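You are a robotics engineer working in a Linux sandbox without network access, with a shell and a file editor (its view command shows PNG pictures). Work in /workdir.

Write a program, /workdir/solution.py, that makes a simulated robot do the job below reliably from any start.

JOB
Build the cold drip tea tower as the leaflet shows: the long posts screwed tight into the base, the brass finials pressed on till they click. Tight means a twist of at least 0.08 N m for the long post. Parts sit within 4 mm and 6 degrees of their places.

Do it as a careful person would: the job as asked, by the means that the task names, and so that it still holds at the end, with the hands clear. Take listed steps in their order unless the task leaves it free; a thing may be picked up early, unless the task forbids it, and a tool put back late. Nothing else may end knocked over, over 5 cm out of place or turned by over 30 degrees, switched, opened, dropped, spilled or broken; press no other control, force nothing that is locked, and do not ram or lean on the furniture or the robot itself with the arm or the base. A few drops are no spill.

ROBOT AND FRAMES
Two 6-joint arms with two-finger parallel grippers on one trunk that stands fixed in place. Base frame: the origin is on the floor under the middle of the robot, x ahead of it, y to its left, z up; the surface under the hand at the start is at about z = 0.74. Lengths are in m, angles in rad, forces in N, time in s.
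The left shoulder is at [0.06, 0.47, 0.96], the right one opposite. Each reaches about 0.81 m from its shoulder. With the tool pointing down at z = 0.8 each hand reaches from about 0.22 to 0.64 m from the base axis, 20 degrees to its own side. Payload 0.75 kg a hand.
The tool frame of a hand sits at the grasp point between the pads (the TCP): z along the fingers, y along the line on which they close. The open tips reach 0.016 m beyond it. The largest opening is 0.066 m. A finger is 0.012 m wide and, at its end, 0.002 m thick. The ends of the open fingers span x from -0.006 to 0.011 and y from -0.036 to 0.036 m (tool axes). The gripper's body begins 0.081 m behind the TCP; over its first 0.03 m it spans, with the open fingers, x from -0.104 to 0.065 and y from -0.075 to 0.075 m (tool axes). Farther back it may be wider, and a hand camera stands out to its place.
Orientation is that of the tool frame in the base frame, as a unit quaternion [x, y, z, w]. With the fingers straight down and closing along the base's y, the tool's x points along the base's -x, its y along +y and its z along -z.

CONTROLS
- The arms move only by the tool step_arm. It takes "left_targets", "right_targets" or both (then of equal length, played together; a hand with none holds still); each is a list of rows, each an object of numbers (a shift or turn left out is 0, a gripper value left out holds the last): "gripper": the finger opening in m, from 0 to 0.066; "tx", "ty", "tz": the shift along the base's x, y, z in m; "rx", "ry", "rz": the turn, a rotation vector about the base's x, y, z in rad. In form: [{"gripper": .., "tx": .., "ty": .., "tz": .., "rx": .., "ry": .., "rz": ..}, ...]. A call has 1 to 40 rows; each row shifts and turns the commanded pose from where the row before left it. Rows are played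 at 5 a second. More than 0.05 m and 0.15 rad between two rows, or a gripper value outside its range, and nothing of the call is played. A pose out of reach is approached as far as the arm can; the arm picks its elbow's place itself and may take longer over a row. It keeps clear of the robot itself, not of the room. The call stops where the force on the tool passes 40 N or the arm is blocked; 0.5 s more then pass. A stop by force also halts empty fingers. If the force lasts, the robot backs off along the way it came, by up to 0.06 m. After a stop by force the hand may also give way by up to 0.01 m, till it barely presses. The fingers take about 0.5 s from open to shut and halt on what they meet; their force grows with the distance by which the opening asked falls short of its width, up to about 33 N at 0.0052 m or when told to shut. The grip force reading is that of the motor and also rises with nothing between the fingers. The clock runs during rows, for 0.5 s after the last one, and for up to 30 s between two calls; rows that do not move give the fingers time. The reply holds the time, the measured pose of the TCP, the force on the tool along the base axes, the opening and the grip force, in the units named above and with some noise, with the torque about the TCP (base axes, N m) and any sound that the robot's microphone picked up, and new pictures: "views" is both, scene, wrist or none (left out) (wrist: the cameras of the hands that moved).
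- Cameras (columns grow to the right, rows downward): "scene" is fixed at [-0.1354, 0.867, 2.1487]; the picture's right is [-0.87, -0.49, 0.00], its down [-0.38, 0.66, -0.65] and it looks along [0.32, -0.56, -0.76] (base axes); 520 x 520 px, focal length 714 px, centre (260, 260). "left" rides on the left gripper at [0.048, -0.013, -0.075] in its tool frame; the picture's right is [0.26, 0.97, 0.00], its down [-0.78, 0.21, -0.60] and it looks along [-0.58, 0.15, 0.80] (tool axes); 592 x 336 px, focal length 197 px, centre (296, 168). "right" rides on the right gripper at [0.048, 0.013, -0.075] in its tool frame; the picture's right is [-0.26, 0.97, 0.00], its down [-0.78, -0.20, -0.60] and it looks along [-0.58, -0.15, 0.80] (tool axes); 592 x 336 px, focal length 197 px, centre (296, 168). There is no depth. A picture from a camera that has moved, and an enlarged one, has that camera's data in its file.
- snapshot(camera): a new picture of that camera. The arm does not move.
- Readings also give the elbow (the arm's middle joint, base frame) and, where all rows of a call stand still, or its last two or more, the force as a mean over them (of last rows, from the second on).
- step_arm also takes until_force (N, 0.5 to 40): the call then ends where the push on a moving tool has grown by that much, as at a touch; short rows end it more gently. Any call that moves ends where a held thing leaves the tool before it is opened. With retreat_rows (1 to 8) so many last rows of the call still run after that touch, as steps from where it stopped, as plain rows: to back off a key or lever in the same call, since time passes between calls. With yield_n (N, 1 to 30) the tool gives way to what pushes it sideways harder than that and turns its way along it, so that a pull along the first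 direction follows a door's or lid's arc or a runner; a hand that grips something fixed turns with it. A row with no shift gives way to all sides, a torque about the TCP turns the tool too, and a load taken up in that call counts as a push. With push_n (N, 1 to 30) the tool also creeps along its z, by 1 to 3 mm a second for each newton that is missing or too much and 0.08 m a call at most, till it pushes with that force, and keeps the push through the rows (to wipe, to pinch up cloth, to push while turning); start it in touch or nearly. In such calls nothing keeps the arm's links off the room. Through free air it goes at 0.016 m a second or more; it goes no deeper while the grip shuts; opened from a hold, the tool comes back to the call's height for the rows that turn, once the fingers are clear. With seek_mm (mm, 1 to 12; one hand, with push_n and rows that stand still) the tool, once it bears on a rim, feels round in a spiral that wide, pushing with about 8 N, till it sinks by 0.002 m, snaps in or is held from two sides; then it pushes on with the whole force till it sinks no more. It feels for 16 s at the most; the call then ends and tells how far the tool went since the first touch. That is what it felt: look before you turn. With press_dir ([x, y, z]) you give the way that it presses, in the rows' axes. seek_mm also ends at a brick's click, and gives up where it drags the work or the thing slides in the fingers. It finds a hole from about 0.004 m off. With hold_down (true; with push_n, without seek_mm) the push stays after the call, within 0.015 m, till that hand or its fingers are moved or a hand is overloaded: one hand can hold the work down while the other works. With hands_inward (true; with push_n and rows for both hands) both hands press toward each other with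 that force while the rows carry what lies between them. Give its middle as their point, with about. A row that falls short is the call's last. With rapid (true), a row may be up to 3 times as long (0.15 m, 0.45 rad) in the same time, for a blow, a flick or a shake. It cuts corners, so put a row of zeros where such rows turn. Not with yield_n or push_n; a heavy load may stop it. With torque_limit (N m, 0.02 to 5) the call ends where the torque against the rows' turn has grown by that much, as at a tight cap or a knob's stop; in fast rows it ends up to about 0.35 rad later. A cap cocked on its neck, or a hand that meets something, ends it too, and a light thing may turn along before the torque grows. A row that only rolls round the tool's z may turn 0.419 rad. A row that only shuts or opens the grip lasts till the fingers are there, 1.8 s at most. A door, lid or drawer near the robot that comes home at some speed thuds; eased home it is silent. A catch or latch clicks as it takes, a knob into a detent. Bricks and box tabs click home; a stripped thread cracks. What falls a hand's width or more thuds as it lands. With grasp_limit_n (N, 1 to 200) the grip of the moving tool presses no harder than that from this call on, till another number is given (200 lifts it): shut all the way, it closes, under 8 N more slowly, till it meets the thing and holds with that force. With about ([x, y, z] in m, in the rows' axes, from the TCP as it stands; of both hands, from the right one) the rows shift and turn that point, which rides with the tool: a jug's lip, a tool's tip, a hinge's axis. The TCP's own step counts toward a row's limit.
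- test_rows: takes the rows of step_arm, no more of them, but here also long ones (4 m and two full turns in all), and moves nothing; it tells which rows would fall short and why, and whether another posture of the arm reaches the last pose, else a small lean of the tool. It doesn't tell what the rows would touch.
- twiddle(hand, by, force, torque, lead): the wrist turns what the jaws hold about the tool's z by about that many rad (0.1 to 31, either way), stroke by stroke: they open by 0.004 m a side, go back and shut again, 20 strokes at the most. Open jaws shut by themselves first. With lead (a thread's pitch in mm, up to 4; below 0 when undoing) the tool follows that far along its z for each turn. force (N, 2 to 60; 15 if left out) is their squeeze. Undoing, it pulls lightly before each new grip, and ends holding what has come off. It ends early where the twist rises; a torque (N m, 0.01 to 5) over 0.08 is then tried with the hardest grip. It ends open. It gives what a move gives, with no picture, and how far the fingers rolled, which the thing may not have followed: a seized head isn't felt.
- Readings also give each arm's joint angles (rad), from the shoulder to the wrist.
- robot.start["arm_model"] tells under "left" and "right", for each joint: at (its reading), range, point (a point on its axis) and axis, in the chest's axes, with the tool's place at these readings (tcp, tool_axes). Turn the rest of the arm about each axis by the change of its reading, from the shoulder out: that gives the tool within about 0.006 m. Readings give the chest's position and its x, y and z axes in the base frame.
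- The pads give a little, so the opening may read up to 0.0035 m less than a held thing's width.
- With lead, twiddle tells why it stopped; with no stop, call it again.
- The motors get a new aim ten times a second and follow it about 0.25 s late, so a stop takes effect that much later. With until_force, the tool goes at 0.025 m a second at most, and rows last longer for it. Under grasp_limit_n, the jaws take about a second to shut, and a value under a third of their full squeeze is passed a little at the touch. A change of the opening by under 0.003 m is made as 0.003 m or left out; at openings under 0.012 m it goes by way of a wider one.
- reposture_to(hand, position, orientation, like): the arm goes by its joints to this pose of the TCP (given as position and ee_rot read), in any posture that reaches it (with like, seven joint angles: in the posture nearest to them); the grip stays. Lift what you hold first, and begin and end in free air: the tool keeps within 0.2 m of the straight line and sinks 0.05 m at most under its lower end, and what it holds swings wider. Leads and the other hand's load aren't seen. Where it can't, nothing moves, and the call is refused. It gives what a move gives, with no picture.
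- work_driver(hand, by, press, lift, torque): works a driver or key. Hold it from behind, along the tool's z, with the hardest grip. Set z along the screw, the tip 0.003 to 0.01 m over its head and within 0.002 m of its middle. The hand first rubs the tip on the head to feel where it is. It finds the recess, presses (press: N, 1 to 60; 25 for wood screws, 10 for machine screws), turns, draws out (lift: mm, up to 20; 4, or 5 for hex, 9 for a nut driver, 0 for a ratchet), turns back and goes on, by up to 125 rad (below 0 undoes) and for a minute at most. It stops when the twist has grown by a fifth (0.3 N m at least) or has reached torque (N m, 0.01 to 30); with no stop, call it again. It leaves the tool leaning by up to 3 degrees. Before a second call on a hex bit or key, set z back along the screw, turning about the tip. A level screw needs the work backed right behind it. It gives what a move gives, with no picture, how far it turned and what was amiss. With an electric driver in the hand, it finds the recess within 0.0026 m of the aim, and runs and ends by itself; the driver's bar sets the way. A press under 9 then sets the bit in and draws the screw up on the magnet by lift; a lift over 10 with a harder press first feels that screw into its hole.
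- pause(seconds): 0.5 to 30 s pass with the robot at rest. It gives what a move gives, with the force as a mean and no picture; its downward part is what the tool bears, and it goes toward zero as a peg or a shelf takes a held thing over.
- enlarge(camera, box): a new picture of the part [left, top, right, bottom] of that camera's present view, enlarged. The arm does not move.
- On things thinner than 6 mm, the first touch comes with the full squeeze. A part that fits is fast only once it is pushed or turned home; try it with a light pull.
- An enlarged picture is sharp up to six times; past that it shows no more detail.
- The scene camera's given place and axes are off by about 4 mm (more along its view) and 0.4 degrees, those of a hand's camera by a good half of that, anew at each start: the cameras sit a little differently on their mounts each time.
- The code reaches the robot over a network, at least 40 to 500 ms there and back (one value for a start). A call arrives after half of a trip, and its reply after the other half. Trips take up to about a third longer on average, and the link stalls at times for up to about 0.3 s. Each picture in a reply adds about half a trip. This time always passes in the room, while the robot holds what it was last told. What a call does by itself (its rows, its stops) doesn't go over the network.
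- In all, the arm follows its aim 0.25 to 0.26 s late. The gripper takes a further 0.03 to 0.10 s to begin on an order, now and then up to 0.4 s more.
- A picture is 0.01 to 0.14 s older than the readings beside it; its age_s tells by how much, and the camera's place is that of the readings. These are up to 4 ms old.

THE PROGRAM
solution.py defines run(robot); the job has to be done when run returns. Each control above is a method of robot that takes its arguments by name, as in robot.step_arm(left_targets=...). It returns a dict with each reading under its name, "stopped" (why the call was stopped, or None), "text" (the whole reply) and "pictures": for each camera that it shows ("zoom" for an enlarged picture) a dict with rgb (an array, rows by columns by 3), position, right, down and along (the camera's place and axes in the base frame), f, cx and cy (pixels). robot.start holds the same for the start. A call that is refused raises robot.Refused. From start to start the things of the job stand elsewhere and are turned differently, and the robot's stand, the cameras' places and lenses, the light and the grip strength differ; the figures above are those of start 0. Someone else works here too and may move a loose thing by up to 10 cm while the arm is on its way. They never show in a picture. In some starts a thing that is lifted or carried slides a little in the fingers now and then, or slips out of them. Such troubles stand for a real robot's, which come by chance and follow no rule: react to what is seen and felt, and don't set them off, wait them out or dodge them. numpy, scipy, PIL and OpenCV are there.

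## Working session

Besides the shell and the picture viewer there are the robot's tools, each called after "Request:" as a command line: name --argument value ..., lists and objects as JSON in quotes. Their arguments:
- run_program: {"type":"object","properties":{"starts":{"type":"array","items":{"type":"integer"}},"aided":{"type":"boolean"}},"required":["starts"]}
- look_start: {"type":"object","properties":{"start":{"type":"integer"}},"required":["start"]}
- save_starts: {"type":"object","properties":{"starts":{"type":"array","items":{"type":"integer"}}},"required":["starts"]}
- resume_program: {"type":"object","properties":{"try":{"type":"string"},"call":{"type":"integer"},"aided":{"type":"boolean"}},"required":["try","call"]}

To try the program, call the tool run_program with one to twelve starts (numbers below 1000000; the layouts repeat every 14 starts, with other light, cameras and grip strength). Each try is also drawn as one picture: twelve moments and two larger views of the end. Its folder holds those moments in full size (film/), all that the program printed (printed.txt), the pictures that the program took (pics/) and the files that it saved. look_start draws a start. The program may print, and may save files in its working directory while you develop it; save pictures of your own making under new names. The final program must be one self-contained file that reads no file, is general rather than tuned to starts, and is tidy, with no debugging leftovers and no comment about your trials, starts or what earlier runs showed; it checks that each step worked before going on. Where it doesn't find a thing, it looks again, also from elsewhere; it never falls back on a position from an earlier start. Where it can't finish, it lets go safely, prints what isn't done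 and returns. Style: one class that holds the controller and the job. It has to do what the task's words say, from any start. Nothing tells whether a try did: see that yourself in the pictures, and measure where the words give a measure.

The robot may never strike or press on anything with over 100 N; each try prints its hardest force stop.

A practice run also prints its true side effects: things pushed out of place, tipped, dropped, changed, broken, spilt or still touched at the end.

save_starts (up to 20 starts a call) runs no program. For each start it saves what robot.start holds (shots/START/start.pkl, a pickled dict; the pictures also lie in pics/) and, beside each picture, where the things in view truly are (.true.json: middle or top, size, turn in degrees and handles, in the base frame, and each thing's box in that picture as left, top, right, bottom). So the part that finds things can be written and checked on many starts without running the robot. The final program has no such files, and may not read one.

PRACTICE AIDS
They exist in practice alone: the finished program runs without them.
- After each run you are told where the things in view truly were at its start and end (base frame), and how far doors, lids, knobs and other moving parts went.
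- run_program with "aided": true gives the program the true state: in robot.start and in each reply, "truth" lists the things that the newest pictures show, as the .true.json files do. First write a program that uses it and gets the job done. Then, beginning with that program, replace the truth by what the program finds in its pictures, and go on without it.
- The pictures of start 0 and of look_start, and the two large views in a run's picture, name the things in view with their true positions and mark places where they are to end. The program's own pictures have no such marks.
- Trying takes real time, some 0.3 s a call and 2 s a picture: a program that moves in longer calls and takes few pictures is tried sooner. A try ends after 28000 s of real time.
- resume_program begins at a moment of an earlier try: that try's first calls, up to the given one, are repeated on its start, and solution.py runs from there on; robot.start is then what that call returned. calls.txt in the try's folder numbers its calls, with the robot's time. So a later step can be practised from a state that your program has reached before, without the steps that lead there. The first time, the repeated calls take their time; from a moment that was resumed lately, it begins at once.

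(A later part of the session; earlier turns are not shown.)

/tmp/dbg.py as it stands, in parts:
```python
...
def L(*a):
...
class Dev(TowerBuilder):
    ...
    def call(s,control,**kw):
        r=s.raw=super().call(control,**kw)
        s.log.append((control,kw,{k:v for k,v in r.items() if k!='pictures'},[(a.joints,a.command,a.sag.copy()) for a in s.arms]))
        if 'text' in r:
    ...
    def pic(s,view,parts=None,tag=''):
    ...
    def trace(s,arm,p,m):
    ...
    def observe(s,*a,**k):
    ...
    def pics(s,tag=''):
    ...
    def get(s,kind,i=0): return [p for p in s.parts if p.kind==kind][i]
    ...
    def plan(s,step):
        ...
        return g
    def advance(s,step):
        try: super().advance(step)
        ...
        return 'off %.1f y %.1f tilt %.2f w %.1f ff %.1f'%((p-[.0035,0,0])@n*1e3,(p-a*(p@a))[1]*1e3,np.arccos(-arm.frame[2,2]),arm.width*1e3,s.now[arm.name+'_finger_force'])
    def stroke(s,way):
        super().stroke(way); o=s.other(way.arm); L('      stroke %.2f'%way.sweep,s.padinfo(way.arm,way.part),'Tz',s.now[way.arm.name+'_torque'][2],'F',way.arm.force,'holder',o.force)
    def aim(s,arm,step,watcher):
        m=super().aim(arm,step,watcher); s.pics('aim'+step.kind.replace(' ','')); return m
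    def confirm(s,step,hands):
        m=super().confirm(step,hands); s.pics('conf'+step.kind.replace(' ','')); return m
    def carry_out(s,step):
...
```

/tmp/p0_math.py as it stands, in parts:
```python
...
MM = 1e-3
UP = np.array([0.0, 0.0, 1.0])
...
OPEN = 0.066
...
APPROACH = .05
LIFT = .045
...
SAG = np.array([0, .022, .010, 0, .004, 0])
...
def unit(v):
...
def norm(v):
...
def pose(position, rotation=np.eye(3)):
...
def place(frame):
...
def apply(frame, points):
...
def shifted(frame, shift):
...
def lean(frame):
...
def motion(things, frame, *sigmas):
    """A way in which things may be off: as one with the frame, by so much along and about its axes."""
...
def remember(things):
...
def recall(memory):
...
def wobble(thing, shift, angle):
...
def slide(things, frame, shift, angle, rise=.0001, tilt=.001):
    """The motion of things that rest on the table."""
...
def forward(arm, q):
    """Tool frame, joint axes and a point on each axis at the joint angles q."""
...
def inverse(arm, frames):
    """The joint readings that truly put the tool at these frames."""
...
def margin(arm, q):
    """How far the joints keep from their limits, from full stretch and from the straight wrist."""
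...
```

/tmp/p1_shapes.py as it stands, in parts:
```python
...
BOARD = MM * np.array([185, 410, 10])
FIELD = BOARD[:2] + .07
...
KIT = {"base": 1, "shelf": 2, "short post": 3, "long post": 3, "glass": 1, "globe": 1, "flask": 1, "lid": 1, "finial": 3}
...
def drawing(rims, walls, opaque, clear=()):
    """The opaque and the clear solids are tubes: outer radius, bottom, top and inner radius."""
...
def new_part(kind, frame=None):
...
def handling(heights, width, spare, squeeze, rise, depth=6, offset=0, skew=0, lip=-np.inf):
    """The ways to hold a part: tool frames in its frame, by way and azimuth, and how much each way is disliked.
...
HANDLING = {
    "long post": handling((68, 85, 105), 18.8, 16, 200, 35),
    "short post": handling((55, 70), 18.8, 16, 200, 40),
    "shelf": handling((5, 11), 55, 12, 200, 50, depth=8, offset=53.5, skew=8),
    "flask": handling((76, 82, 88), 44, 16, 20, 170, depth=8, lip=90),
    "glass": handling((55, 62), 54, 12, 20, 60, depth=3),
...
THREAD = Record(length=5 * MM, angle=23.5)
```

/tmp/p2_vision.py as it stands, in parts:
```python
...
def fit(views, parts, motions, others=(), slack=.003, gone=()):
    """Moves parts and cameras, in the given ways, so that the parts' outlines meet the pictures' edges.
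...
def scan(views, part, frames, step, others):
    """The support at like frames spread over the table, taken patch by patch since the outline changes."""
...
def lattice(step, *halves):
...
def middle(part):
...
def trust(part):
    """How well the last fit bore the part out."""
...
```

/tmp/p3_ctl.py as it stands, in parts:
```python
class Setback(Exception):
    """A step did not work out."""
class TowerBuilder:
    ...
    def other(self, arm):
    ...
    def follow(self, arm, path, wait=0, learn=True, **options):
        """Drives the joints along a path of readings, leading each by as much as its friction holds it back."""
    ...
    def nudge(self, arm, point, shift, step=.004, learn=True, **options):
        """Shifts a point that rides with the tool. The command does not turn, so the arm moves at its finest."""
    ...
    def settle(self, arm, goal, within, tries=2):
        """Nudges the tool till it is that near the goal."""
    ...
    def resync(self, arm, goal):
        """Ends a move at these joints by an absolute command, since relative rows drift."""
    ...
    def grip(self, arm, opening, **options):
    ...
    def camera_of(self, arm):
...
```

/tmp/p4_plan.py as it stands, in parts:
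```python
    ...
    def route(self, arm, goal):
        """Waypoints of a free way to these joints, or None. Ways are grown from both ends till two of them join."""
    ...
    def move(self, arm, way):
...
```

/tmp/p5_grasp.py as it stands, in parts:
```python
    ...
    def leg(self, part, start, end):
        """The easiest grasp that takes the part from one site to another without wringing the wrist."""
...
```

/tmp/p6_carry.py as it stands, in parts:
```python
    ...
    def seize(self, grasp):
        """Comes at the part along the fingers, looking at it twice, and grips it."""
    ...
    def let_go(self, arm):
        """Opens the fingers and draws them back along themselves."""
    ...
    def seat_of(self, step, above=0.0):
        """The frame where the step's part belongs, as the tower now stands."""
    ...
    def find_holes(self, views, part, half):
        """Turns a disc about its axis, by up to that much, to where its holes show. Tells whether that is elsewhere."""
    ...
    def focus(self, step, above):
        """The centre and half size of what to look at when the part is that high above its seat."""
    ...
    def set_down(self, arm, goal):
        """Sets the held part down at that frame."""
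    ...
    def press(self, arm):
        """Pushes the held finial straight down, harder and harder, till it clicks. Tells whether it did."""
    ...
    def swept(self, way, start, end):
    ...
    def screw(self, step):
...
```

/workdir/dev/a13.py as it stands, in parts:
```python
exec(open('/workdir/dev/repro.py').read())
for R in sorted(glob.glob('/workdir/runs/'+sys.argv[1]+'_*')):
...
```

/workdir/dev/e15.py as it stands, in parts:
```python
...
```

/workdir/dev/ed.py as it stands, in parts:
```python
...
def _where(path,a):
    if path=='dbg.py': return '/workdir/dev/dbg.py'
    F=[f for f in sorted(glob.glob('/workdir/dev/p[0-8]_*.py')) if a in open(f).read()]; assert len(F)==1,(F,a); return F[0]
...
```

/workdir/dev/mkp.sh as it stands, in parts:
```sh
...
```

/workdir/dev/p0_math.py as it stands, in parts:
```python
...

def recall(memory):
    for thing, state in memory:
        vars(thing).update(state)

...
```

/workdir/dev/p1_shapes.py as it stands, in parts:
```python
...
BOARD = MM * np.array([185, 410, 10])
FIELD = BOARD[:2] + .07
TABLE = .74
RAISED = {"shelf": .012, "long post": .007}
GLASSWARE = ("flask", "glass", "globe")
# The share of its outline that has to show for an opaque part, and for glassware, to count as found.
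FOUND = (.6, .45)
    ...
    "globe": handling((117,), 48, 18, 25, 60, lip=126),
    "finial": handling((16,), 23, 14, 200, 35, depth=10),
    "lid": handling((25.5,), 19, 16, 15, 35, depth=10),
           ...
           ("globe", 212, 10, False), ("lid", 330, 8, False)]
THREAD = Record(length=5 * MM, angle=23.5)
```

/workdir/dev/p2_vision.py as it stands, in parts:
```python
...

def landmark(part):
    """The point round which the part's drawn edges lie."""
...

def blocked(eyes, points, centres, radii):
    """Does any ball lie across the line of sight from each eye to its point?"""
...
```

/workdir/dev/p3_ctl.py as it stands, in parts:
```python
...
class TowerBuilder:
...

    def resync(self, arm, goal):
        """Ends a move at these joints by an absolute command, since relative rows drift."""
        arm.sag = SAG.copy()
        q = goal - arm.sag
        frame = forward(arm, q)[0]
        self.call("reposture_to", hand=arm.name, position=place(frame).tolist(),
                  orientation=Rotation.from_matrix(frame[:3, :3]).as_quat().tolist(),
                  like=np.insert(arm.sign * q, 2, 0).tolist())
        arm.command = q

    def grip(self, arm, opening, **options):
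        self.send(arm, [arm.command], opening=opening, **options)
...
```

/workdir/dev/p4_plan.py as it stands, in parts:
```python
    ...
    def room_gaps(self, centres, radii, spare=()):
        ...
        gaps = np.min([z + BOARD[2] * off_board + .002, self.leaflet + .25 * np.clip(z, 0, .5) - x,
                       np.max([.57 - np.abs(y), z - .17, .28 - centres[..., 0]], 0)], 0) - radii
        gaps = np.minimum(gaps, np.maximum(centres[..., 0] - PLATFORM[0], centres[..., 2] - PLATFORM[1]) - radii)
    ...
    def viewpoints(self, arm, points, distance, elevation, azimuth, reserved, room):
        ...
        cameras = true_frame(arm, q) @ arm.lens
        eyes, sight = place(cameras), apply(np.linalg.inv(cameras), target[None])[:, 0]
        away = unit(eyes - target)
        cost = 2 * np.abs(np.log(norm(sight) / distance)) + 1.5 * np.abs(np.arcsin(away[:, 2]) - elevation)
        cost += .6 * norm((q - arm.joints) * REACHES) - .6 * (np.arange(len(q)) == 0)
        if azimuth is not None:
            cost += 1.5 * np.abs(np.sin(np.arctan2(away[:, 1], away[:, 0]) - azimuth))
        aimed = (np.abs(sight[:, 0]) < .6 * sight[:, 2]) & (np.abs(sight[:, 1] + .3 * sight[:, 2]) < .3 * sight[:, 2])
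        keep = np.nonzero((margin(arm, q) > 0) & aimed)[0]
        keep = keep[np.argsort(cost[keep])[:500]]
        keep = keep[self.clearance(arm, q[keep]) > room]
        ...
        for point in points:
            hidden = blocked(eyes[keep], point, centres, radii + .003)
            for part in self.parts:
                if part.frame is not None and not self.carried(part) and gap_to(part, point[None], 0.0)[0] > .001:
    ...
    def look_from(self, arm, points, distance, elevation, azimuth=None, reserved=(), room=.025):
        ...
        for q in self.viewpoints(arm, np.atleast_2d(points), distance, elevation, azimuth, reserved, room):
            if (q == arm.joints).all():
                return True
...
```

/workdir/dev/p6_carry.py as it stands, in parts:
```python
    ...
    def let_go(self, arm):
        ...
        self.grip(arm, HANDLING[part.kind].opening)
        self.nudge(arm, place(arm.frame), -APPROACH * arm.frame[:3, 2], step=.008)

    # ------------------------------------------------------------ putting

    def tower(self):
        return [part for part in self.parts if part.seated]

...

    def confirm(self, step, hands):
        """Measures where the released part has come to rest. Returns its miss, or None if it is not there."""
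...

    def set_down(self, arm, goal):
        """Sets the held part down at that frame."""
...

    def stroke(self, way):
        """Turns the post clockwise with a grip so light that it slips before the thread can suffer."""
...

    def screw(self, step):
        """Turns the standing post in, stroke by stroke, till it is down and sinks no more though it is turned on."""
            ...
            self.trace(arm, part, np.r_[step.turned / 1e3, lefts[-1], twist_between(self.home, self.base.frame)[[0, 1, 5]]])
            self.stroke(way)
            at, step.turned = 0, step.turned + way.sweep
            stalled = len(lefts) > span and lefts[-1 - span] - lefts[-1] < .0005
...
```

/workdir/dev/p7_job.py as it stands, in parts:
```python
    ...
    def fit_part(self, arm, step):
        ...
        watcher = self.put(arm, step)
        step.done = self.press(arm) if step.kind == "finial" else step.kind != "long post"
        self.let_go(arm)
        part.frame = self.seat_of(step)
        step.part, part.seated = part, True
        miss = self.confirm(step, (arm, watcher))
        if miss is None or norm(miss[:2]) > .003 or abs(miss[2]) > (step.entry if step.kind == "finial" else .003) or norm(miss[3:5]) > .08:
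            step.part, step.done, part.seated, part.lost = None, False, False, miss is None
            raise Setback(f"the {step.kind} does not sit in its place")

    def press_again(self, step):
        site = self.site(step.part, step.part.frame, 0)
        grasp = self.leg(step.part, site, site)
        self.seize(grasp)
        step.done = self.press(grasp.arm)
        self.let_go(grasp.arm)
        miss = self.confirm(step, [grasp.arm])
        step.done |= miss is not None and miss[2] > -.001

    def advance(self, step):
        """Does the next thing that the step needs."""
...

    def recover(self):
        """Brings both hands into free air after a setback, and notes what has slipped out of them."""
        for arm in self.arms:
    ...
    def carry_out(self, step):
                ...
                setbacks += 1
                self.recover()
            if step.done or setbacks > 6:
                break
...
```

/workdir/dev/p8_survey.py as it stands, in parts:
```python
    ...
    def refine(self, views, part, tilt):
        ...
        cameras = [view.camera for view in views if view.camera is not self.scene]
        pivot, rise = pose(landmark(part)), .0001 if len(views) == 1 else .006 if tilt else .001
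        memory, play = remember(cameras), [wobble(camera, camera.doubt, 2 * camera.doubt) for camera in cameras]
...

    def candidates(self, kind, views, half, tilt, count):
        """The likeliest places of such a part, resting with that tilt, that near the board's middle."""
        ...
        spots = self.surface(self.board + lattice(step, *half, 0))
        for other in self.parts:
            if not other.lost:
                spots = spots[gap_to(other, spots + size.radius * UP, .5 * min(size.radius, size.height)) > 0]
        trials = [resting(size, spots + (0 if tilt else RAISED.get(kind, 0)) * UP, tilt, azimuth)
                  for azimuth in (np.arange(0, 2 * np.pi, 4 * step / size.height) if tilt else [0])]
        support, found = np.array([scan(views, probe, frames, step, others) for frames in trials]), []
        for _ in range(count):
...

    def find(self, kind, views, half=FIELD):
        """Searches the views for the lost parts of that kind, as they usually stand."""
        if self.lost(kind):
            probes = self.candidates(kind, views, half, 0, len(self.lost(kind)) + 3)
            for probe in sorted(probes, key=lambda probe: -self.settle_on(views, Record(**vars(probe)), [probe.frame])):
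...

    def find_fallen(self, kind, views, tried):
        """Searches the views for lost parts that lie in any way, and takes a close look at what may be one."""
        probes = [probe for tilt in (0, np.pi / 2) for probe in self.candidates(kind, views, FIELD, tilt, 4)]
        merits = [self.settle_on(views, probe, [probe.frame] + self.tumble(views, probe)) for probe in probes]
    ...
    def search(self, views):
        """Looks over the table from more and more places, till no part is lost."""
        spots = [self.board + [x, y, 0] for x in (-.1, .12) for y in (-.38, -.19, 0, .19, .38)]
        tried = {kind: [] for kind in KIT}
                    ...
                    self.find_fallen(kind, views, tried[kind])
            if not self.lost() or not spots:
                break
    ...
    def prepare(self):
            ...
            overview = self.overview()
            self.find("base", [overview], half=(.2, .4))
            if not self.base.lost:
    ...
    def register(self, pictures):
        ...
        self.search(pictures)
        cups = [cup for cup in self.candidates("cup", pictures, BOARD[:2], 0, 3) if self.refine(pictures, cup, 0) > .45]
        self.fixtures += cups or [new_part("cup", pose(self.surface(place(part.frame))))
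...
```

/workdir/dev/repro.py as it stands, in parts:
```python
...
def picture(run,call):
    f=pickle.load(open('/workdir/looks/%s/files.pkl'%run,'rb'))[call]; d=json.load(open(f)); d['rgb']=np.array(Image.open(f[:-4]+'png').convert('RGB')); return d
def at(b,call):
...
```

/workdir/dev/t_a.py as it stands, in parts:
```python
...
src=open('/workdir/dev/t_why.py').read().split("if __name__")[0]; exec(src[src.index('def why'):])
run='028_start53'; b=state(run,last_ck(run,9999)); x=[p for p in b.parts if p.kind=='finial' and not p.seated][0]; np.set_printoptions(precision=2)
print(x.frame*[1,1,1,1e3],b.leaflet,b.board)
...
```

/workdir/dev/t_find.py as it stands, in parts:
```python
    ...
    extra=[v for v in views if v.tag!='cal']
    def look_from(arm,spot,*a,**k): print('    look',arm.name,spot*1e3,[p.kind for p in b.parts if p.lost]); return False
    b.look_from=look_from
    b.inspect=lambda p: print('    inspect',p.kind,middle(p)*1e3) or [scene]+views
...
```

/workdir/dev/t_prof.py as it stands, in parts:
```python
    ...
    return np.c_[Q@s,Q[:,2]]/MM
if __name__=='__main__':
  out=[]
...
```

```bash
cd /workdir/dev; grep -n -B3 "SETBACK" ../runs/028_start44/log.txt | cut -c1-400; cat > /tmp/ed1.py <<'E'
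import sys; sys.path.insert(0,'/workdir/dev')
from ed import *
# 1 stroke
cut('','    def stroke(self, way):','    def screw(self','''    def stroke(self, way, dip):
        """Turns the post clockwise, aiming that far down, with a grip so light that it slips before the thread can suffer."""
        arm, path = way.arm, self.swept(way, way.sweep, 0)
        self.settle(arm, place(path[0]), .0015, tries=1)
        self.grip(arm, 0, grasp_limit_n=12)
        if abs(arm.width - HANDLING["long post"].width) > .007:
            raise Setback("the post is not between the fingers")
        path = shifted(path, (place(arm.frame)[2] - place(path[0])[2] - dip) * UP)
        self.follow(arm, inverse(arm, np.vstack([path[:1], path])), learn=False)

''')
sub('','            self.stroke(way)\n','            self.stroke(way, .007 if step.turned < THREAD.caught else .001)\n')
sub('','THREAD = Record(length=5 * MM, angle=23.5)','THREAD = Record(length=5 * MM, angle=23.5, caught=2.5)')
# 5 confirm
cut('','    def confirm(self, step, hands):','    def set_down(','''    def sits(self, step, hands):
        """Measures with these hands' cameras where the released part has come to rest. Tells whether that is its seat."""
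        part, cameras = step.part, [self.camera_of(hand) for hand in hands]
        part.frame = self.seat_of(step)
        motions = [wobble(cameras[0], .0012, .003), motion([part], pose(middle(part)), .001, .001, .002, .02, .02, .02)]
        self.observe(cameras, *self.focus(step, 0), motions, part, hands[0].frame)
        miss = self.miss(part, self.seat_of(step))
        self.trace(hands[0], part, miss)
        aside, above = .0045 if step.offset.any() else .003, step.entry if step.kind == "finial" else .003
        return trust(part) > .3 and norm(miss[:2]) < aside and abs(miss[2]) < above and norm(miss[3:5]) < .08

    def confirm(self, step, hands=()):
        """Makes sure that the part sits, looking from elsewhere in case of doubt. If it does not, the step begins anew."""
        part = step.part
        if hands and self.sits(step, hands):
            return True
        points = place(self.seat_of(step)) + np.outer([.1, .5, 1], UP) * min(part.drawing.height, .13)
        hands = [arm for arm in self.arms if self.look_from(arm, points, .2, .8, None, [self.other(arm).joints])]
        if hands and self.sits(step, hands):
            return True
        step.part, step.done, step.turned, part.seated, part.lost = None, False, 0, False, trust(part) < .3
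        return False

''')
cut('','        part.frame = self.seat_of(step)\n        step.part, part.seated = part, True','    def advance(','''        step.part, part.seated = part, True
        if not self.confirm(step, [hand for hand in (arm, watcher) if hand]):
            raise Setback(f"the {step.kind} does not sit in its place")

    def press_again(self, step):
        site = self.site(step.part, step.part.frame, 0)
        grasp = self.leg(step.part, site, site)
        if not np.isfinite(grasp.cost):
            raise Setback("no way is found to press the finial")
        self.seize(grasp)
        step.done = self.press(grasp.arm)
        self.let_go(grasp.arm)
        if self.confirm(step, [grasp.arm]):
            step.done |= self.miss(step.part, self.seat_of(step))[2] > -.001

''')
sub('','''    def recover(self):
        """Brings both hands into free air after a setback, and notes what has slipped out of them."""''','''    def recover(self, step):
        """Brings both hands into free air after a setback, and notes what has slipped out of them or left its seat."""''')
sub('','''                    self.nudge(arm, place(arm.frame), -APPROACH * arm.frame[:3, 2], step=.008)

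    def carry_out''','''                    self.nudge(arm, place(arm.frame), -APPROACH * arm.frame[:3, 2], step=.008)
        if step.part is not None and step.turned < 2 * THREAD.caught:
            with suppress(Setback):
                self.confirm(step)

    def carry_out''')
sub('','                self.recover()\n','                self.recover(step)\n')
# 4 viewpoints
sub('','''            hidden = blocked(eyes[keep], point, centres, radii + .003)
''','''            hidden = blocked(eyes[keep], point, centres, radii + .003) | ~in_window(cameras[keep], point, 1.7)
''')
cut('','        eyes, sight = place(cameras), apply(np.linalg.inv(cameras), target[None])[:, 0]','        cost += .6 * norm((q - arm.joints)','''        eyes = place(cameras)
        away = unit(eyes - target)
        cost = 2 * np.abs(np.log(norm(eyes - target) / distance)) + 1.5 * np.abs(np.arcsin(away[:, 2]) - elevation)
''')
cut('','        aimed = (np.abs(sight[:, 0])','        keep = keep[np.argsort(cost[keep])[:500]]','''        keep = np.nonzero((margin(arm, q) > 0) & in_window(cameras, target, 1))[0]
''')
sub('','''def blocked(eyes, points''','''def in_window(cameras, point, size):
    """Do hand cameras at these frames have the point in the free part of their picture, taken at that size?"""
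    x, y, z = apply(np.linalg.inv(cameras), point[None])[:, 0].T
    return (np.abs(x) < .6 * size * z) & (np.abs(y + .3 * z) < .3 * size * z)


def blocked(eyes, points''')
cut('','            if (q == arm.joints).all():','        return False\n','''            way = [] if (q == arm.joints).all() else self.route(arm, q)
            if way is not None:
                if way:
                    self.move(arm, way)
                if arm.opening < OPEN:
                    self.grip(arm, OPEN)
                return True
''')
sub('','np.max([.57 - np.abs(y)','np.max([.66 - np.abs(y)')
# 3 refine
cut('','        pivot, rise = pose(landmark(part)), .0001','        recall(memory)\n        return trust(part)','''        pivot, rise = pose(landmark(part)), .0001 if len(views) == 1 else .001
        memory, play = remember(cameras), [wobble(camera, camera.doubt, 2 * camera.doubt) for camera in cameras]
        if part.kind in ("base", "shelf"):
            fit(views, [part], [slide([part], pivot, .003, 0, rise)], others, slack=.004)
            self.find_holes(views, part, 1.05)
        for slack, rise in ((.006, .006), (.006, .0007), (.003, .0007)) if tilt else ((.004, rise),):
            fit(views, [part], [slide([part], pivot, .005, .03 + tilt, rise, tilt)] + play, others, slack)
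            if tilt:
                points = undersides(part)
                part.frame = shifted(part.frame, max((self.surface(points) - points)[:, 2].max(), 0) * UP)
''')
sub('','''def landmark(part):''','''def undersides(part):
    """The lowest point of each edge of the part's solids."""
    radius, low, high = part.drawing.solids.T[:3]
    down = -unit(part.frame[2, :3] * [1, 1, 0])
    return apply(part.frame, np.vstack([np.outer(radius, down) + np.outer(z, UP) for z in (low, high)]))


def landmark(part):''')
sub('','"finial": handling((16,),','"finial": handling((16, 7),')
# 2 search
cut('','    def candidates(self, kind, views, half, tilt, count):','        for other in self.parts:\n            if not other.lost:\n                spots','''    def grid(self, half):
        return self.surface(self.board + lattice(GRID, *half, 0))

    def whereabouts(self, kind, widely=False):
        """The spots where lost parts of that kind are sought: round where they were last, or all over the board."""
        spots, last = self.grid(FIELD + .2), [middle(part) for part in self.lost(kind) if part.frame is not None]
        keep = (np.abs(spots - self.board)[:, :2] < FIELD).all(1) & (widely or len(last) < len(self.lost(kind)))
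        for spot in last:
            keep |= norm((spots - spot)[:, :2]) < .2
        return spots[keep]

    def candidates(self, kind, views, spots, tilt, count):
        """The likeliest of these spots for such a part that rests with that tilt."""
        probe = new_part(kind)
        size, others = probe.drawing, [other for other in self.around(probe) if not other.lost]
''')
sub('','4 * step / size.height) if tilt','4 * GRID / size.height) if tilt')
sub('','scan(views, probe, frames, step, others) for frames in trials','scan(views, probe, frames, GRID, others) for frames in trials')
sub('','def find(self, kind, views, half=FIELD):','def find(self, kind, views, widely=False):')
sub('','probes = self.candidates(kind, views, half, 0, len(self.lost(kind)) + 3)','probes = self.candidates(kind, views, self.whereabouts(kind, widely), 0, len(self.lost(kind)) + 3)')
sub('','def find_fallen(self, kind, views, tried):','def find_fallen(self, kind, views, widely, tried):')
sub('','''        probes = [probe for tilt in (0, np.pi / 2) for probe in self.candidates(kind, views, FIELD, tilt, 4)]''','''        spots = self.whereabouts(kind, widely)
        probes = [probe for tilt in (0, FALLEN.get(kind, np.pi / 2)) for probe in self.candidates(kind, views, spots, tilt, 4)]''')
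cut('','        spots = [self.board + [x, y, 0] for x in (-.1, .12)','            if not self.lost() or not spots:','''        spots = [self.surface(middle(part)) for part in self.lost() if part.frame is not None]
        spots += [self.board + [x, y, 0] for x in (-.1, .12) for y in (-.38, -.19, 0, .19, .38)]
        tried = {kind: [] for kind in KIT}
        for looks in range(len(spots) + 1):
            for kind in KIT:
                if len(views) > 1:
                    self.find(kind, views, looks > 3)
                if self.lost(kind) and (looks % 4 == 2 or not spots):
                    self.find_fallen(kind, views, looks > 3, tried[kind])
''')
sub('','self.find("base", [overview], half=(.2, .4))','self.find("base", [overview])')
sub('','self.candidates("cup", pictures, BOARD[:2], 0, 3)','self.candidates("cup", pictures, self.grid(BOARD[:2]), 0, 3)')
sub('','FIELD = BOARD[:2] + .07\n','FIELD = BOARD[:2] + .07\nGRID = .004\n')
sub('','RAISED = {"shelf": .012, "long post": .007}\n','RAISED = {"shelf": .012, "long post": .007}\nFALLEN = {"globe": 1.15}\n')
# dbg
sub('dbg.py','''    def stroke(s,way):
        super().stroke(way);''','''    def stroke(s,way,dip):
        z=way.arm.frame[2,3]; super().stroke(way,dip);''')
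sub('dbg.py','''    def confirm(s,step,hands):
        m=super().confirm(step,hands); s.pics('conf'+step.kind.replace(' ','')); return m''','''    def sits(s,step,hands):
        m=super().sits(step,hands); s.pics('conf'+step.kind.replace(' ',''))
        if not m: L('!  does not sit',s.ncall0+len(s.log))
        return m
    def search(s,views):
        lost=s.lost(); L('!  search',s.ncall0+len(s.log),'t%.0f'%s.now['t'],[p.kind for p in lost]); super().search(views)
        if s.now['t']>200 and len(lost)<5:
            for p in lost: L('   found' if not p.lost else '   LOST',p.kind,None if p.frame is None else (middle(p)*1e3,p.frame[:3,2]*1e3),s.ncall0+len(s.log),'t%.0f'%s.now['t'])''')
E
python3 /tmp/ed1.py && bash mkp.sh e15.py && cat t_find.py | head -40
```

```text
127-   454 t743 long post 137 0.96 [-0.3 -0.6 -4.5 -3.4 -1.5  0. ] F [1.3 0.9 0.5] w17.5
128-   455 t745 long post 137 0.96 [-0.1] F [-0.5 -2.2  4.8] w17.5
129-   459 t748 long post 209 0.98 [-0.4 -0.1  0.  -0.7 -3.6  0. ] F [ 2.5  3.4 -2.1] w34.6
130:!! SETBACK 470 t766 long post reposture_to was refused: it found no way there; nothing moved
exec(open('/workdir/dev/vdata.py').read())
for st in sys.argv[1:]:
    b,scene,views=load(st); t=time.process_time(); print('start',st)
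    b.find('base',[scene],half=(.2,.4))
    if b.base.lost: print('no base'); continue
    b.board=place(b.base.frame)*[1,1,0]+.75*UP; b.find('shelf',[scene])
    extra=[v for v in views if v.tag!='cal']
    def look_from(arm,spot,*a,**k): print('    look',arm.name,spot*1e3,[p.kind for p in b.parts if p.lost]); return False
    b.look_from=look_from
    b.inspect=lambda p: print('    inspect',p.kind,middle(p)*1e3) or [scene]+views
    b.register([scene]+[v for v in views if v.tag=='cal'])
    print('  ',' '.join('%s:%s'%(p.kind,'LOST' if p.lost else '%.0f/%.0f'%(norm(err(b,p.kind,p.frame)),np.degrees(lean(p.frame)))) for p in b.parts if p.kind!='cup' or p.lost))
    print('  cups',[(place(c.frame)-b.board)*1e3 for c in b.fixtures if c.kind=='cup'],[trust(c) for c in b.fixtures if c.kind=='cup'],len(b.fixtures))
    print('  cpu %.1f mem %d'%(time.process_time()-t,resource.getrusage(0).ru_maxrss/1024))
```

```bash
cd /workdir/dev; cat > /tmp/ed2.py <<'E'
import sys; sys.path.insert(0,'/workdir/dev')
from ed import *
sub('','''        step.done = self.press(arm) if step.kind == "finial" else step.kind != "long post"
        self.let_go(arm)
        step.part, part.seated = part, True
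''','''        step.part, part.seated = part, True
        step.done = self.press(arm) if step.kind == "finial" else step.kind != "long post"
        self.let_go(arm)
''')
cut('','    def resync(self, arm, goal):','    def grip(','''    def resync(self, arm, goal):
        """Ends a move at these joints by an absolute command, if the robot takes it, since relative rows drift."""
        q = goal - SAG
        frame = forward(arm, q)[0]
        with suppress(Setback):
            self.call("reposture_to", hand=arm.name, position=place(frame).tolist(),
                      orientation=Rotation.from_matrix(frame[:3, :3]).as_quat().tolist(),
                      like=np.insert(arm.sign * q, 2, 0).tolist())
            arm.command, arm.sag = q, SAG.copy()

''')
sub('dbg.py','''        r=s.raw=super().call(control,**kw)
''','''        try: r=s.raw=super().call(control,**kw)
        except Setback as e: L('!  refused',s.ncall0+len(s.log),e); raise
''')
E
python3 /tmp/ed2.py; sed -i "s/b.find('base',\[scene\],half=(.2,.4))/b.find('base',[scene])/" t_find.py; bash mkp.sh e15.py; nproc; free -m; (time python3 t_find.py 14 16 18 19 22) 2>&1 | tail -50
```

```text
2
               total        used        free      shared  buff/cache   available
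Mem:            3984         400        3511          13         320        3584
Swap:              0           0           0
start 14
   base:2/0 shelf:3/0 shelf:2/0 short post:2/0 short post:2/0 short post:2/0 long post:2/0 long post:2/0 long post:2/0 glass:2/0 globe:8/0 flask:2/0 lid:3/0 finial:3/0 finial:2/0 finial:3/0
  cups [array([ -82.8, -357.2,    0. ])] [0.0] 15
  cpu 30.5 mem 345
start 16
   base:2/0 shelf:1/0 shelf:2/0 short post:3/0 short post:3/0 short post:2/0 long post:3/0 long post:3/0 long post:3/0 glass:4/0 globe:3/0 flask:2/0 lid:2/0 finial:2/0 finial:2/0 finial:2/0
  cups [array([ -85.9, -351.1,    0.1])] [np.float64(0.7543859649122807)] 15
  cpu 29.9 mem 377
start 18
    look right [ 380.6 -470.3  750. ] ['finial']
    look left [380.6 289.7 750. ] ['finial']
    inspect finial [ 651.3 -340.1  761.8]
    inspect finial [ 323.9 -437.   766.2]
    inspect finial [ 348.5 -459.8  763. ]
    look right [ 380.6 -280.3  750. ] ['finial']
    look right [ 600.6 -470.3  750. ] ['finial']
    look left [600.6 289.7 750. ] ['finial']
    look left [600.6  99.7 750. ] ['finial']
    look right [600.6  99.7 750. ] ['finial']
    inspect finial [568.8 213.7 762. ]
    inspect finial [ 643.7 -229.3  769.3]
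    inspect finial [ 604.9 -338.8  761.9]
    look right [600.6 -90.3 750. ] ['finial']
    look left [600.6 -90.3 750. ] ['finial']
    look left [380.6  99.7 750. ] ['finial']
    look right [380.6  99.7 750. ] ['finial']
    look right [380.6 -90.3 750. ] ['finial']
    look left [380.6 -90.3 750. ] ['finial']
    look right [ 600.6 -280.3  750. ] ['finial']
    inspect finial [ 565.7 -270.   760. ]
   base:4/0 shelf:4/0 shelf:4/0 short post:4/0 short post:4/0 short post:4/0 long post:4/0 long post:4/0 long post:4/0 glass:5/0 globe:4/0 flask:5/0 lid:5/0 finial:5/0 finial:4/0 finial:LOST
  cups [array([ -85.5, -349.4,    2.1])] [np.float64(0.729957805907173)] 15
  cpu 169.8 mem 377
start 19
   base:1/0 shelf:1/0 shelf:1/0 short post:1/0 short post:1/0 short post:1/0 long post:1/0 long post:1/0 long post:1/0 glass:1/0 globe:1/0 flask:1/0 lid:1/0 finial:1/0 finial:1/0 finial:1/0
  cups [array([ -84.7, -348.7,   -0.1])] [np.float64(0.7111459968602826)] 15
  cpu 28.7 mem 378
start 22
   base:3/0 shelf:3/0 shelf:3/0 short post:4/0 short post:4/0 short post:4/0 long post:4/0 long post:4/0 long post:3/0 glass:4/0 globe:4/0 flask:3/0 lid:3/0 finial:3/0 finial:3/0 finial:3/0
  cups [array([ -84.8, -349.7,    1. ])] [np.float64(0.776)] 15
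  cpu 31.0 mem 393

real	4m39.197s
user	4m50.719s
sys	0m0.631s
```

```bash
cd /workdir/dev; cat > t_r2.py <<'E'
exec(open('/workdir/dev/repro.py').read())
def replay_search(run,ck,first,last,lostkind,prep=None):
    """search with the recorded pictures: whole views first, close-ups as inspect"""
    b=state(run,ck,first); m=pickle.load(open('/workdir/looks/%s/files.pkl'%run,'rb'))
    calls=[k for k in sorted(m) if first<=k<=last]
    print([(k,b.C[k-1][0][:3],b.C[k-1][1]['camera']) for k in calls])
    return b,calls
if __name__=='__main__':
    replay_search('028_start53',937,942,976,'finial')
    replay_search('028_start48',931,936,1067,'globe')
E
python3 t_r2.py
```

```text
[(942, 'enl', 'left'), (945, 'enl', 'scene'), (954, 'enl', 'scene'), (955, 'enl', 'scene'), (956, 'enl', 'scene'), (957, 'enl', 'scene'), (960, 'sna', 'left'), (963, 'sna', 'left'), (966, 'sna', 'right'), (967, 'enl', 'scene'), (970, 'enl', 'left'), (973, 'enl', 'left'), (976, 'enl', 'left')]
[(936, 'enl', 'right'), (939, 'enl', 'scene'), (947, 'enl', 'scene'), (948, 'enl', 'scene'), (949, 'enl', 'scene'), (950, 'enl', 'scene'), (953, 'sna', 'right'), (956, 'sna', 'right'), (960, 'sna', 'left'), (961, 'enl', 'scene'), (964, 'enl', 'left'), (967, 'enl', 'left'), (970, 'enl', 'left'), (971, 'enl', 'scene'), (974, 'enl', 'left'), (977, 'enl', 'left'), (980, 'enl', 'left'), (981, 'enl', 'scene'), (984, 'enl', 'right'), (985, 'enl', 'right'), (989, 'enl', 'right'), (992, 'sna', 'right'), (995, 'sna', 'right'), (998, 'sna', 'left'), (1001, 'sna', 'left'), (1004, 'sna', 'right'), (1007, 'sna', 'left'), (1010, 'sna', 'right'), (1011, 'enl', 'scene'), (1014, 'enl', 'right'), (1017, 'enl', 'right'), (1020, 'enl', 'right'), (1021, 'enl', 'scene'), (1024, 'enl', 'right'), (1027, 'enl', 'right'), (1028, 'enl',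 'right'), (1029, 'enl', 'scene'), (1032, 'enl', 'right'), (1035, 'enl', 'right'), (1038, 'enl', 'right'), (1041, 'sna', 'left'), (1044, 'sna', 'right'), (1047, 'sna', 'left'), (1051, 'sna', 'right'), (1054, 'sna', 'left'), (1057, 'sna', 'left'), (1058, 'enl', 'scene'), (1061, 'enl', 'right'), (1064, 'enl', 'right'), (1067, 'enl', 'right')]
```

```bash
cd /workdir/dev; cat > t_r2.py <<'E'
exec(open('/workdir/dev/repro.py').read())
def rep(p): return '%s lost=%s mid %s axis %s lean %.0f trust %.2f'%(p.kind,p.lost,middle(p)*1e3,p.frame[:3,2]*1e3,np.degrees(lean(p.frame)),trust(p))
run='028_start53'; b=state(run,937,942); p=[p for p in b.parts if p.kind=='finial' and not p.seated][0]; p.lost=True
V=[overview_at(b,run,954)]+[view_at(b,run,k) for k in (960,963,966)]
close=[view_at(b,run,k) for k in (967,970,973,976)]
b.inspect=lambda q: print('  inspect',middle(q)*1e3) or close
t=time.process_time()
b.find('finial',V); print(rep(p))
if p.lost: b.find_fallen('finial',V,False,[]); print(rep(p),time.process_time()-t)
step=[s for s in b.steps if not s.done][0]
g=b.plan(step)
print(b.site(p,p.frame,LIFT).costs.min(), np.isfinite(b.site(p,p.frame,LIFT).costs).sum())
for v in close: b.pic(v,[p],'x53')
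run='028_start48'; b=state(run,931,936); p=b.get('globe'); p.lost=True
V=[overview_at(b,run,947)]+[view_at(b,run,k) for k in (953,956,960)]
def insp(q):
    print('  inspect',middle(q)*1e3,np.degrees(lean(q.frame))); return V
b.inspect=insp
t=time.process_time()
b.find('globe',V); print(rep(p))
if p.lost: b.find_fallen('globe',V,False,[]); print(rep(p),time.process_time()-t)
for v in V: b.pic(v,[p],'x48')
step=[s for s in b.steps if not s.done][0]
g=b.plan(step)
E
rm -f d0*_x*.png; python3 t_r2.py 2>&1 | tail -30; python3 mont.py /tmp/m.png 3 0.8 d*x53.png d*x48.png; rm -f d*x53.png d*x48.png
```

```text
finial lost=True mid [671.  184.1 750.1] axis [315.6   1.9 948.9] lean 18 trust 0.00
  inspect [666.9 183.8 753.4]
finial lost=False mid [666.6 182.9 753.9] axis [-605.3   19.9 -795.7] lean 143 trust 0.00 19.664807754
== plan finial : finial [674.5 182.7 764.3] left cost 8.5 tilt 0.72>0.20 cpu 14.0 t1833 [292.1 -90.  761.4]
1.672642451700067 40
globe lost=True mid [ 286.8 -417.8  802.2] axis [   0.    0. 1000.] lean 0 trust 0.00
  inspect [ 332.8 -530.1  790.1] 106.75942691088215
globe lost=False mid [ 332.8 -530.1  790.1] axis [-213.2  933.6 -288. ] lean 107 trust 0.00 32.542815620999995
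== plan globe : globe [ 346.2 -589.   808.2] right cost 4.0 tilt 0.69>1.41 cpu 0.3 t1638 final
```

View /tmp/m.png

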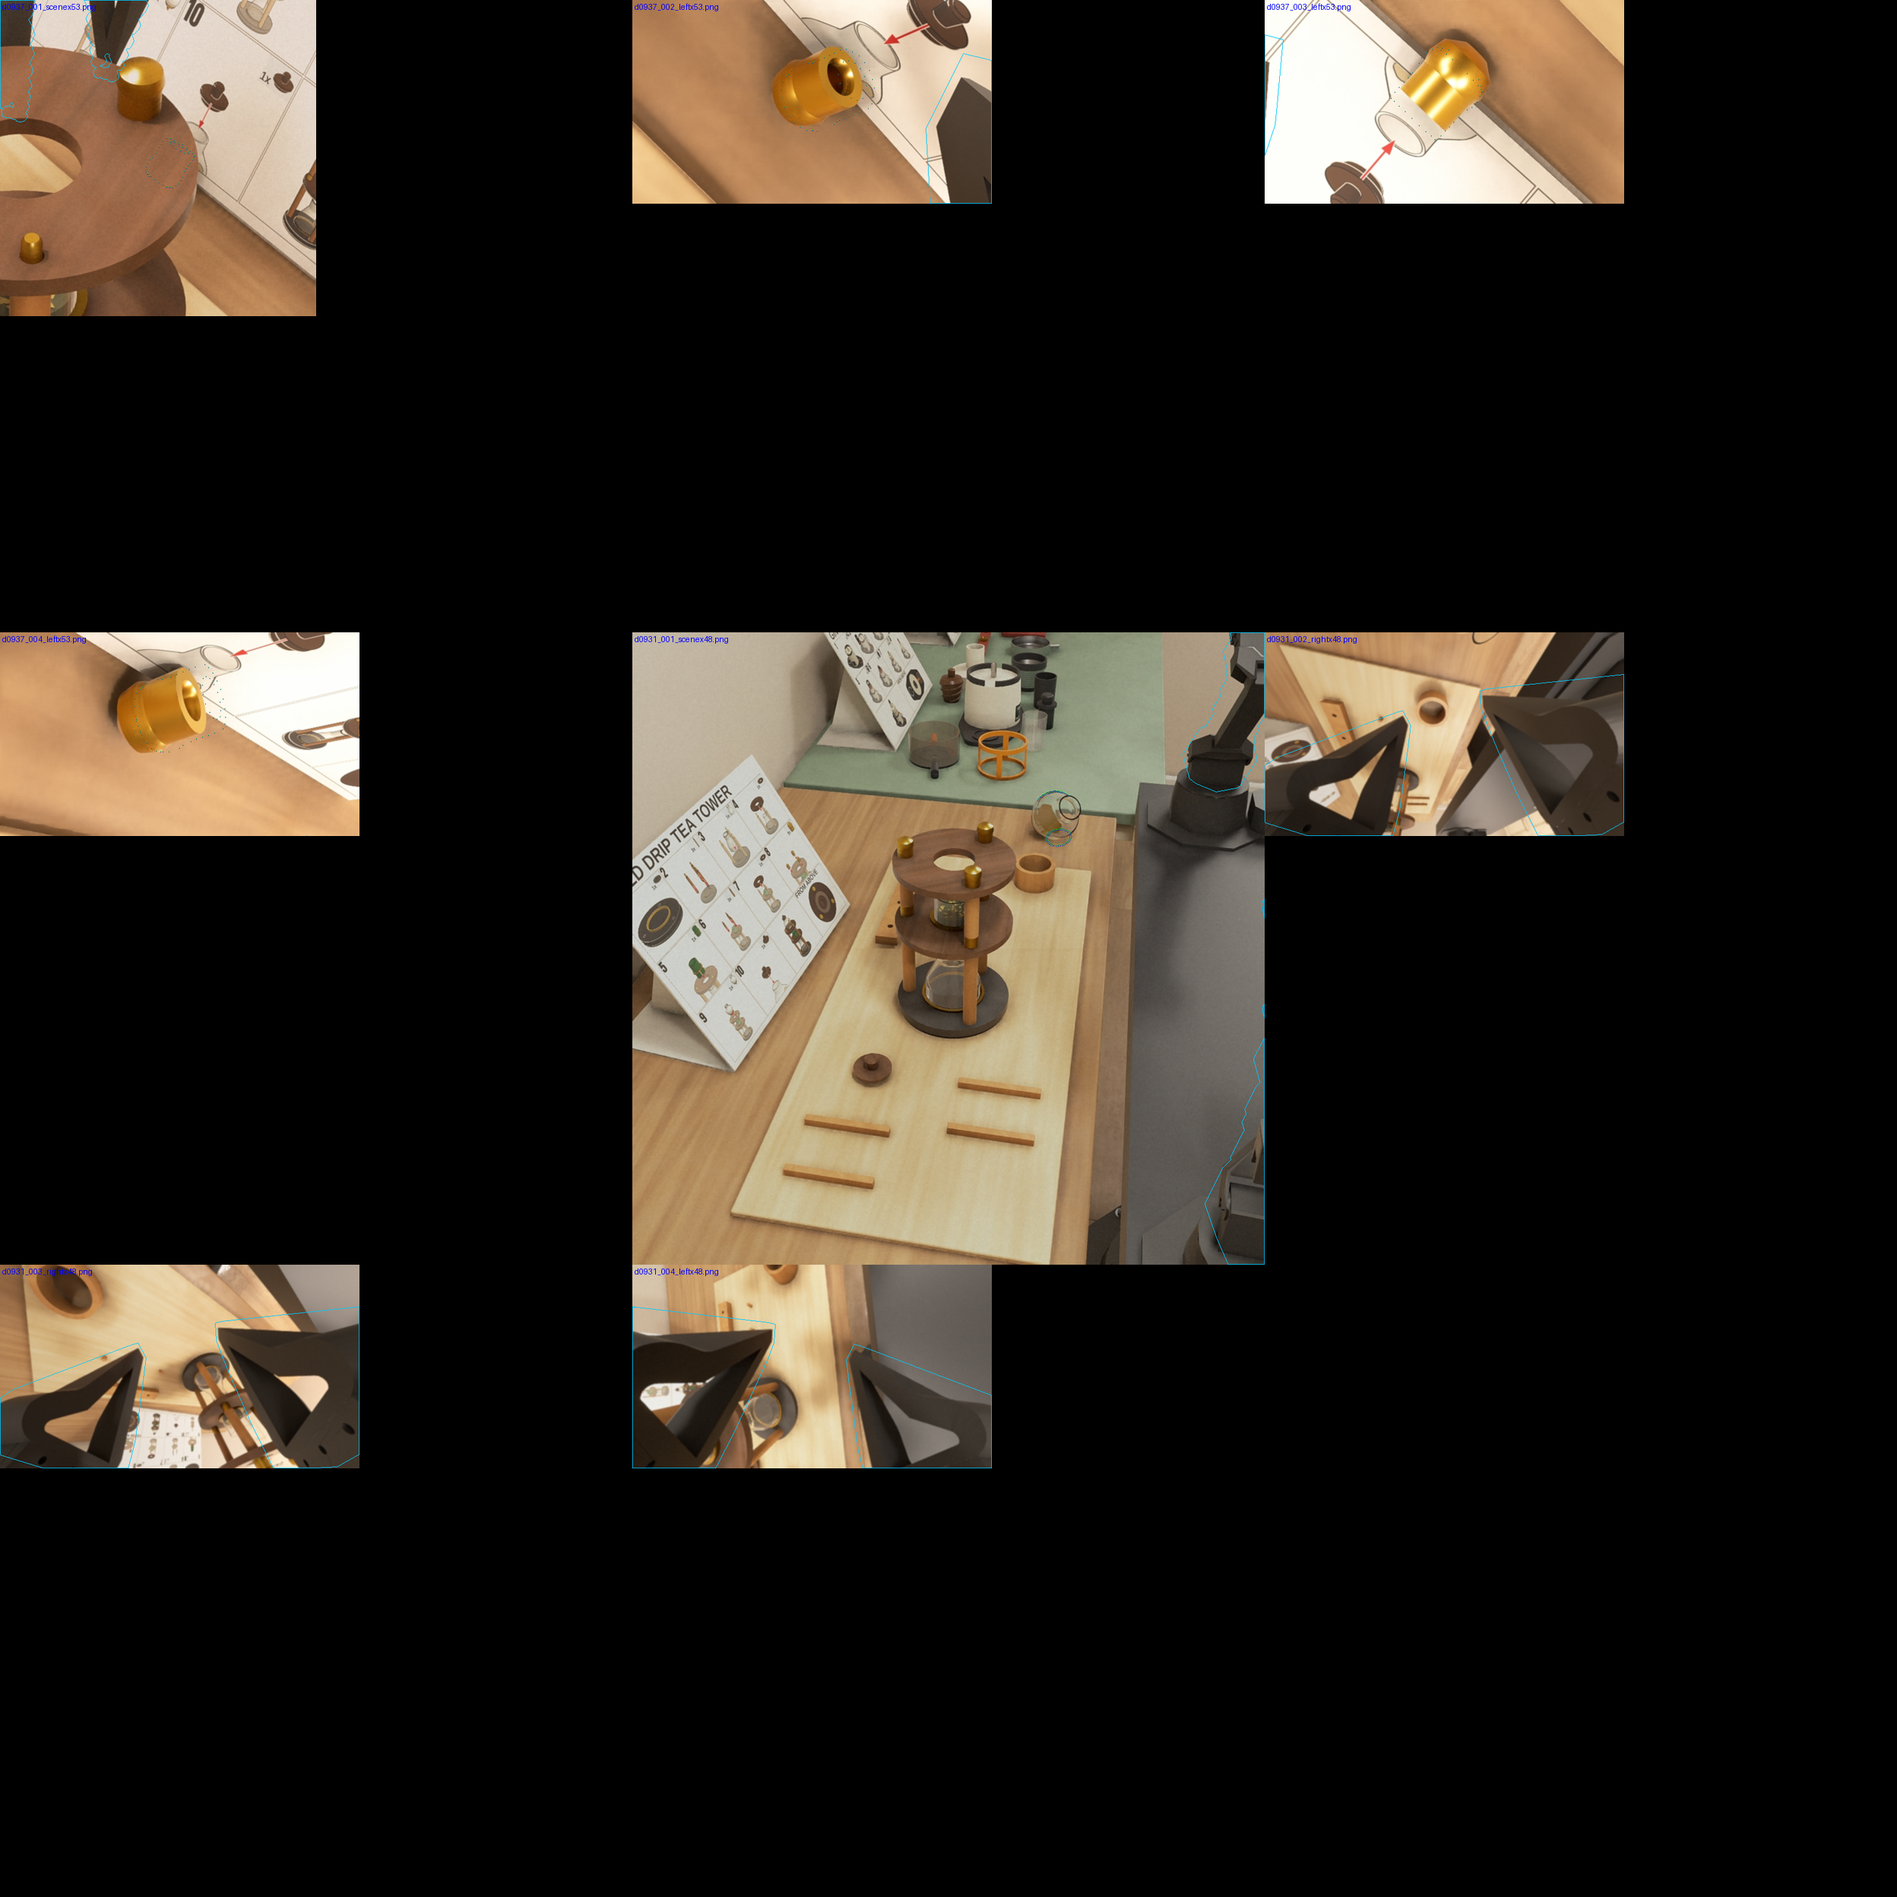

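```bash
cd /workdir; bash dev/mkp.sh e15.py
```

```text
(no output)
```

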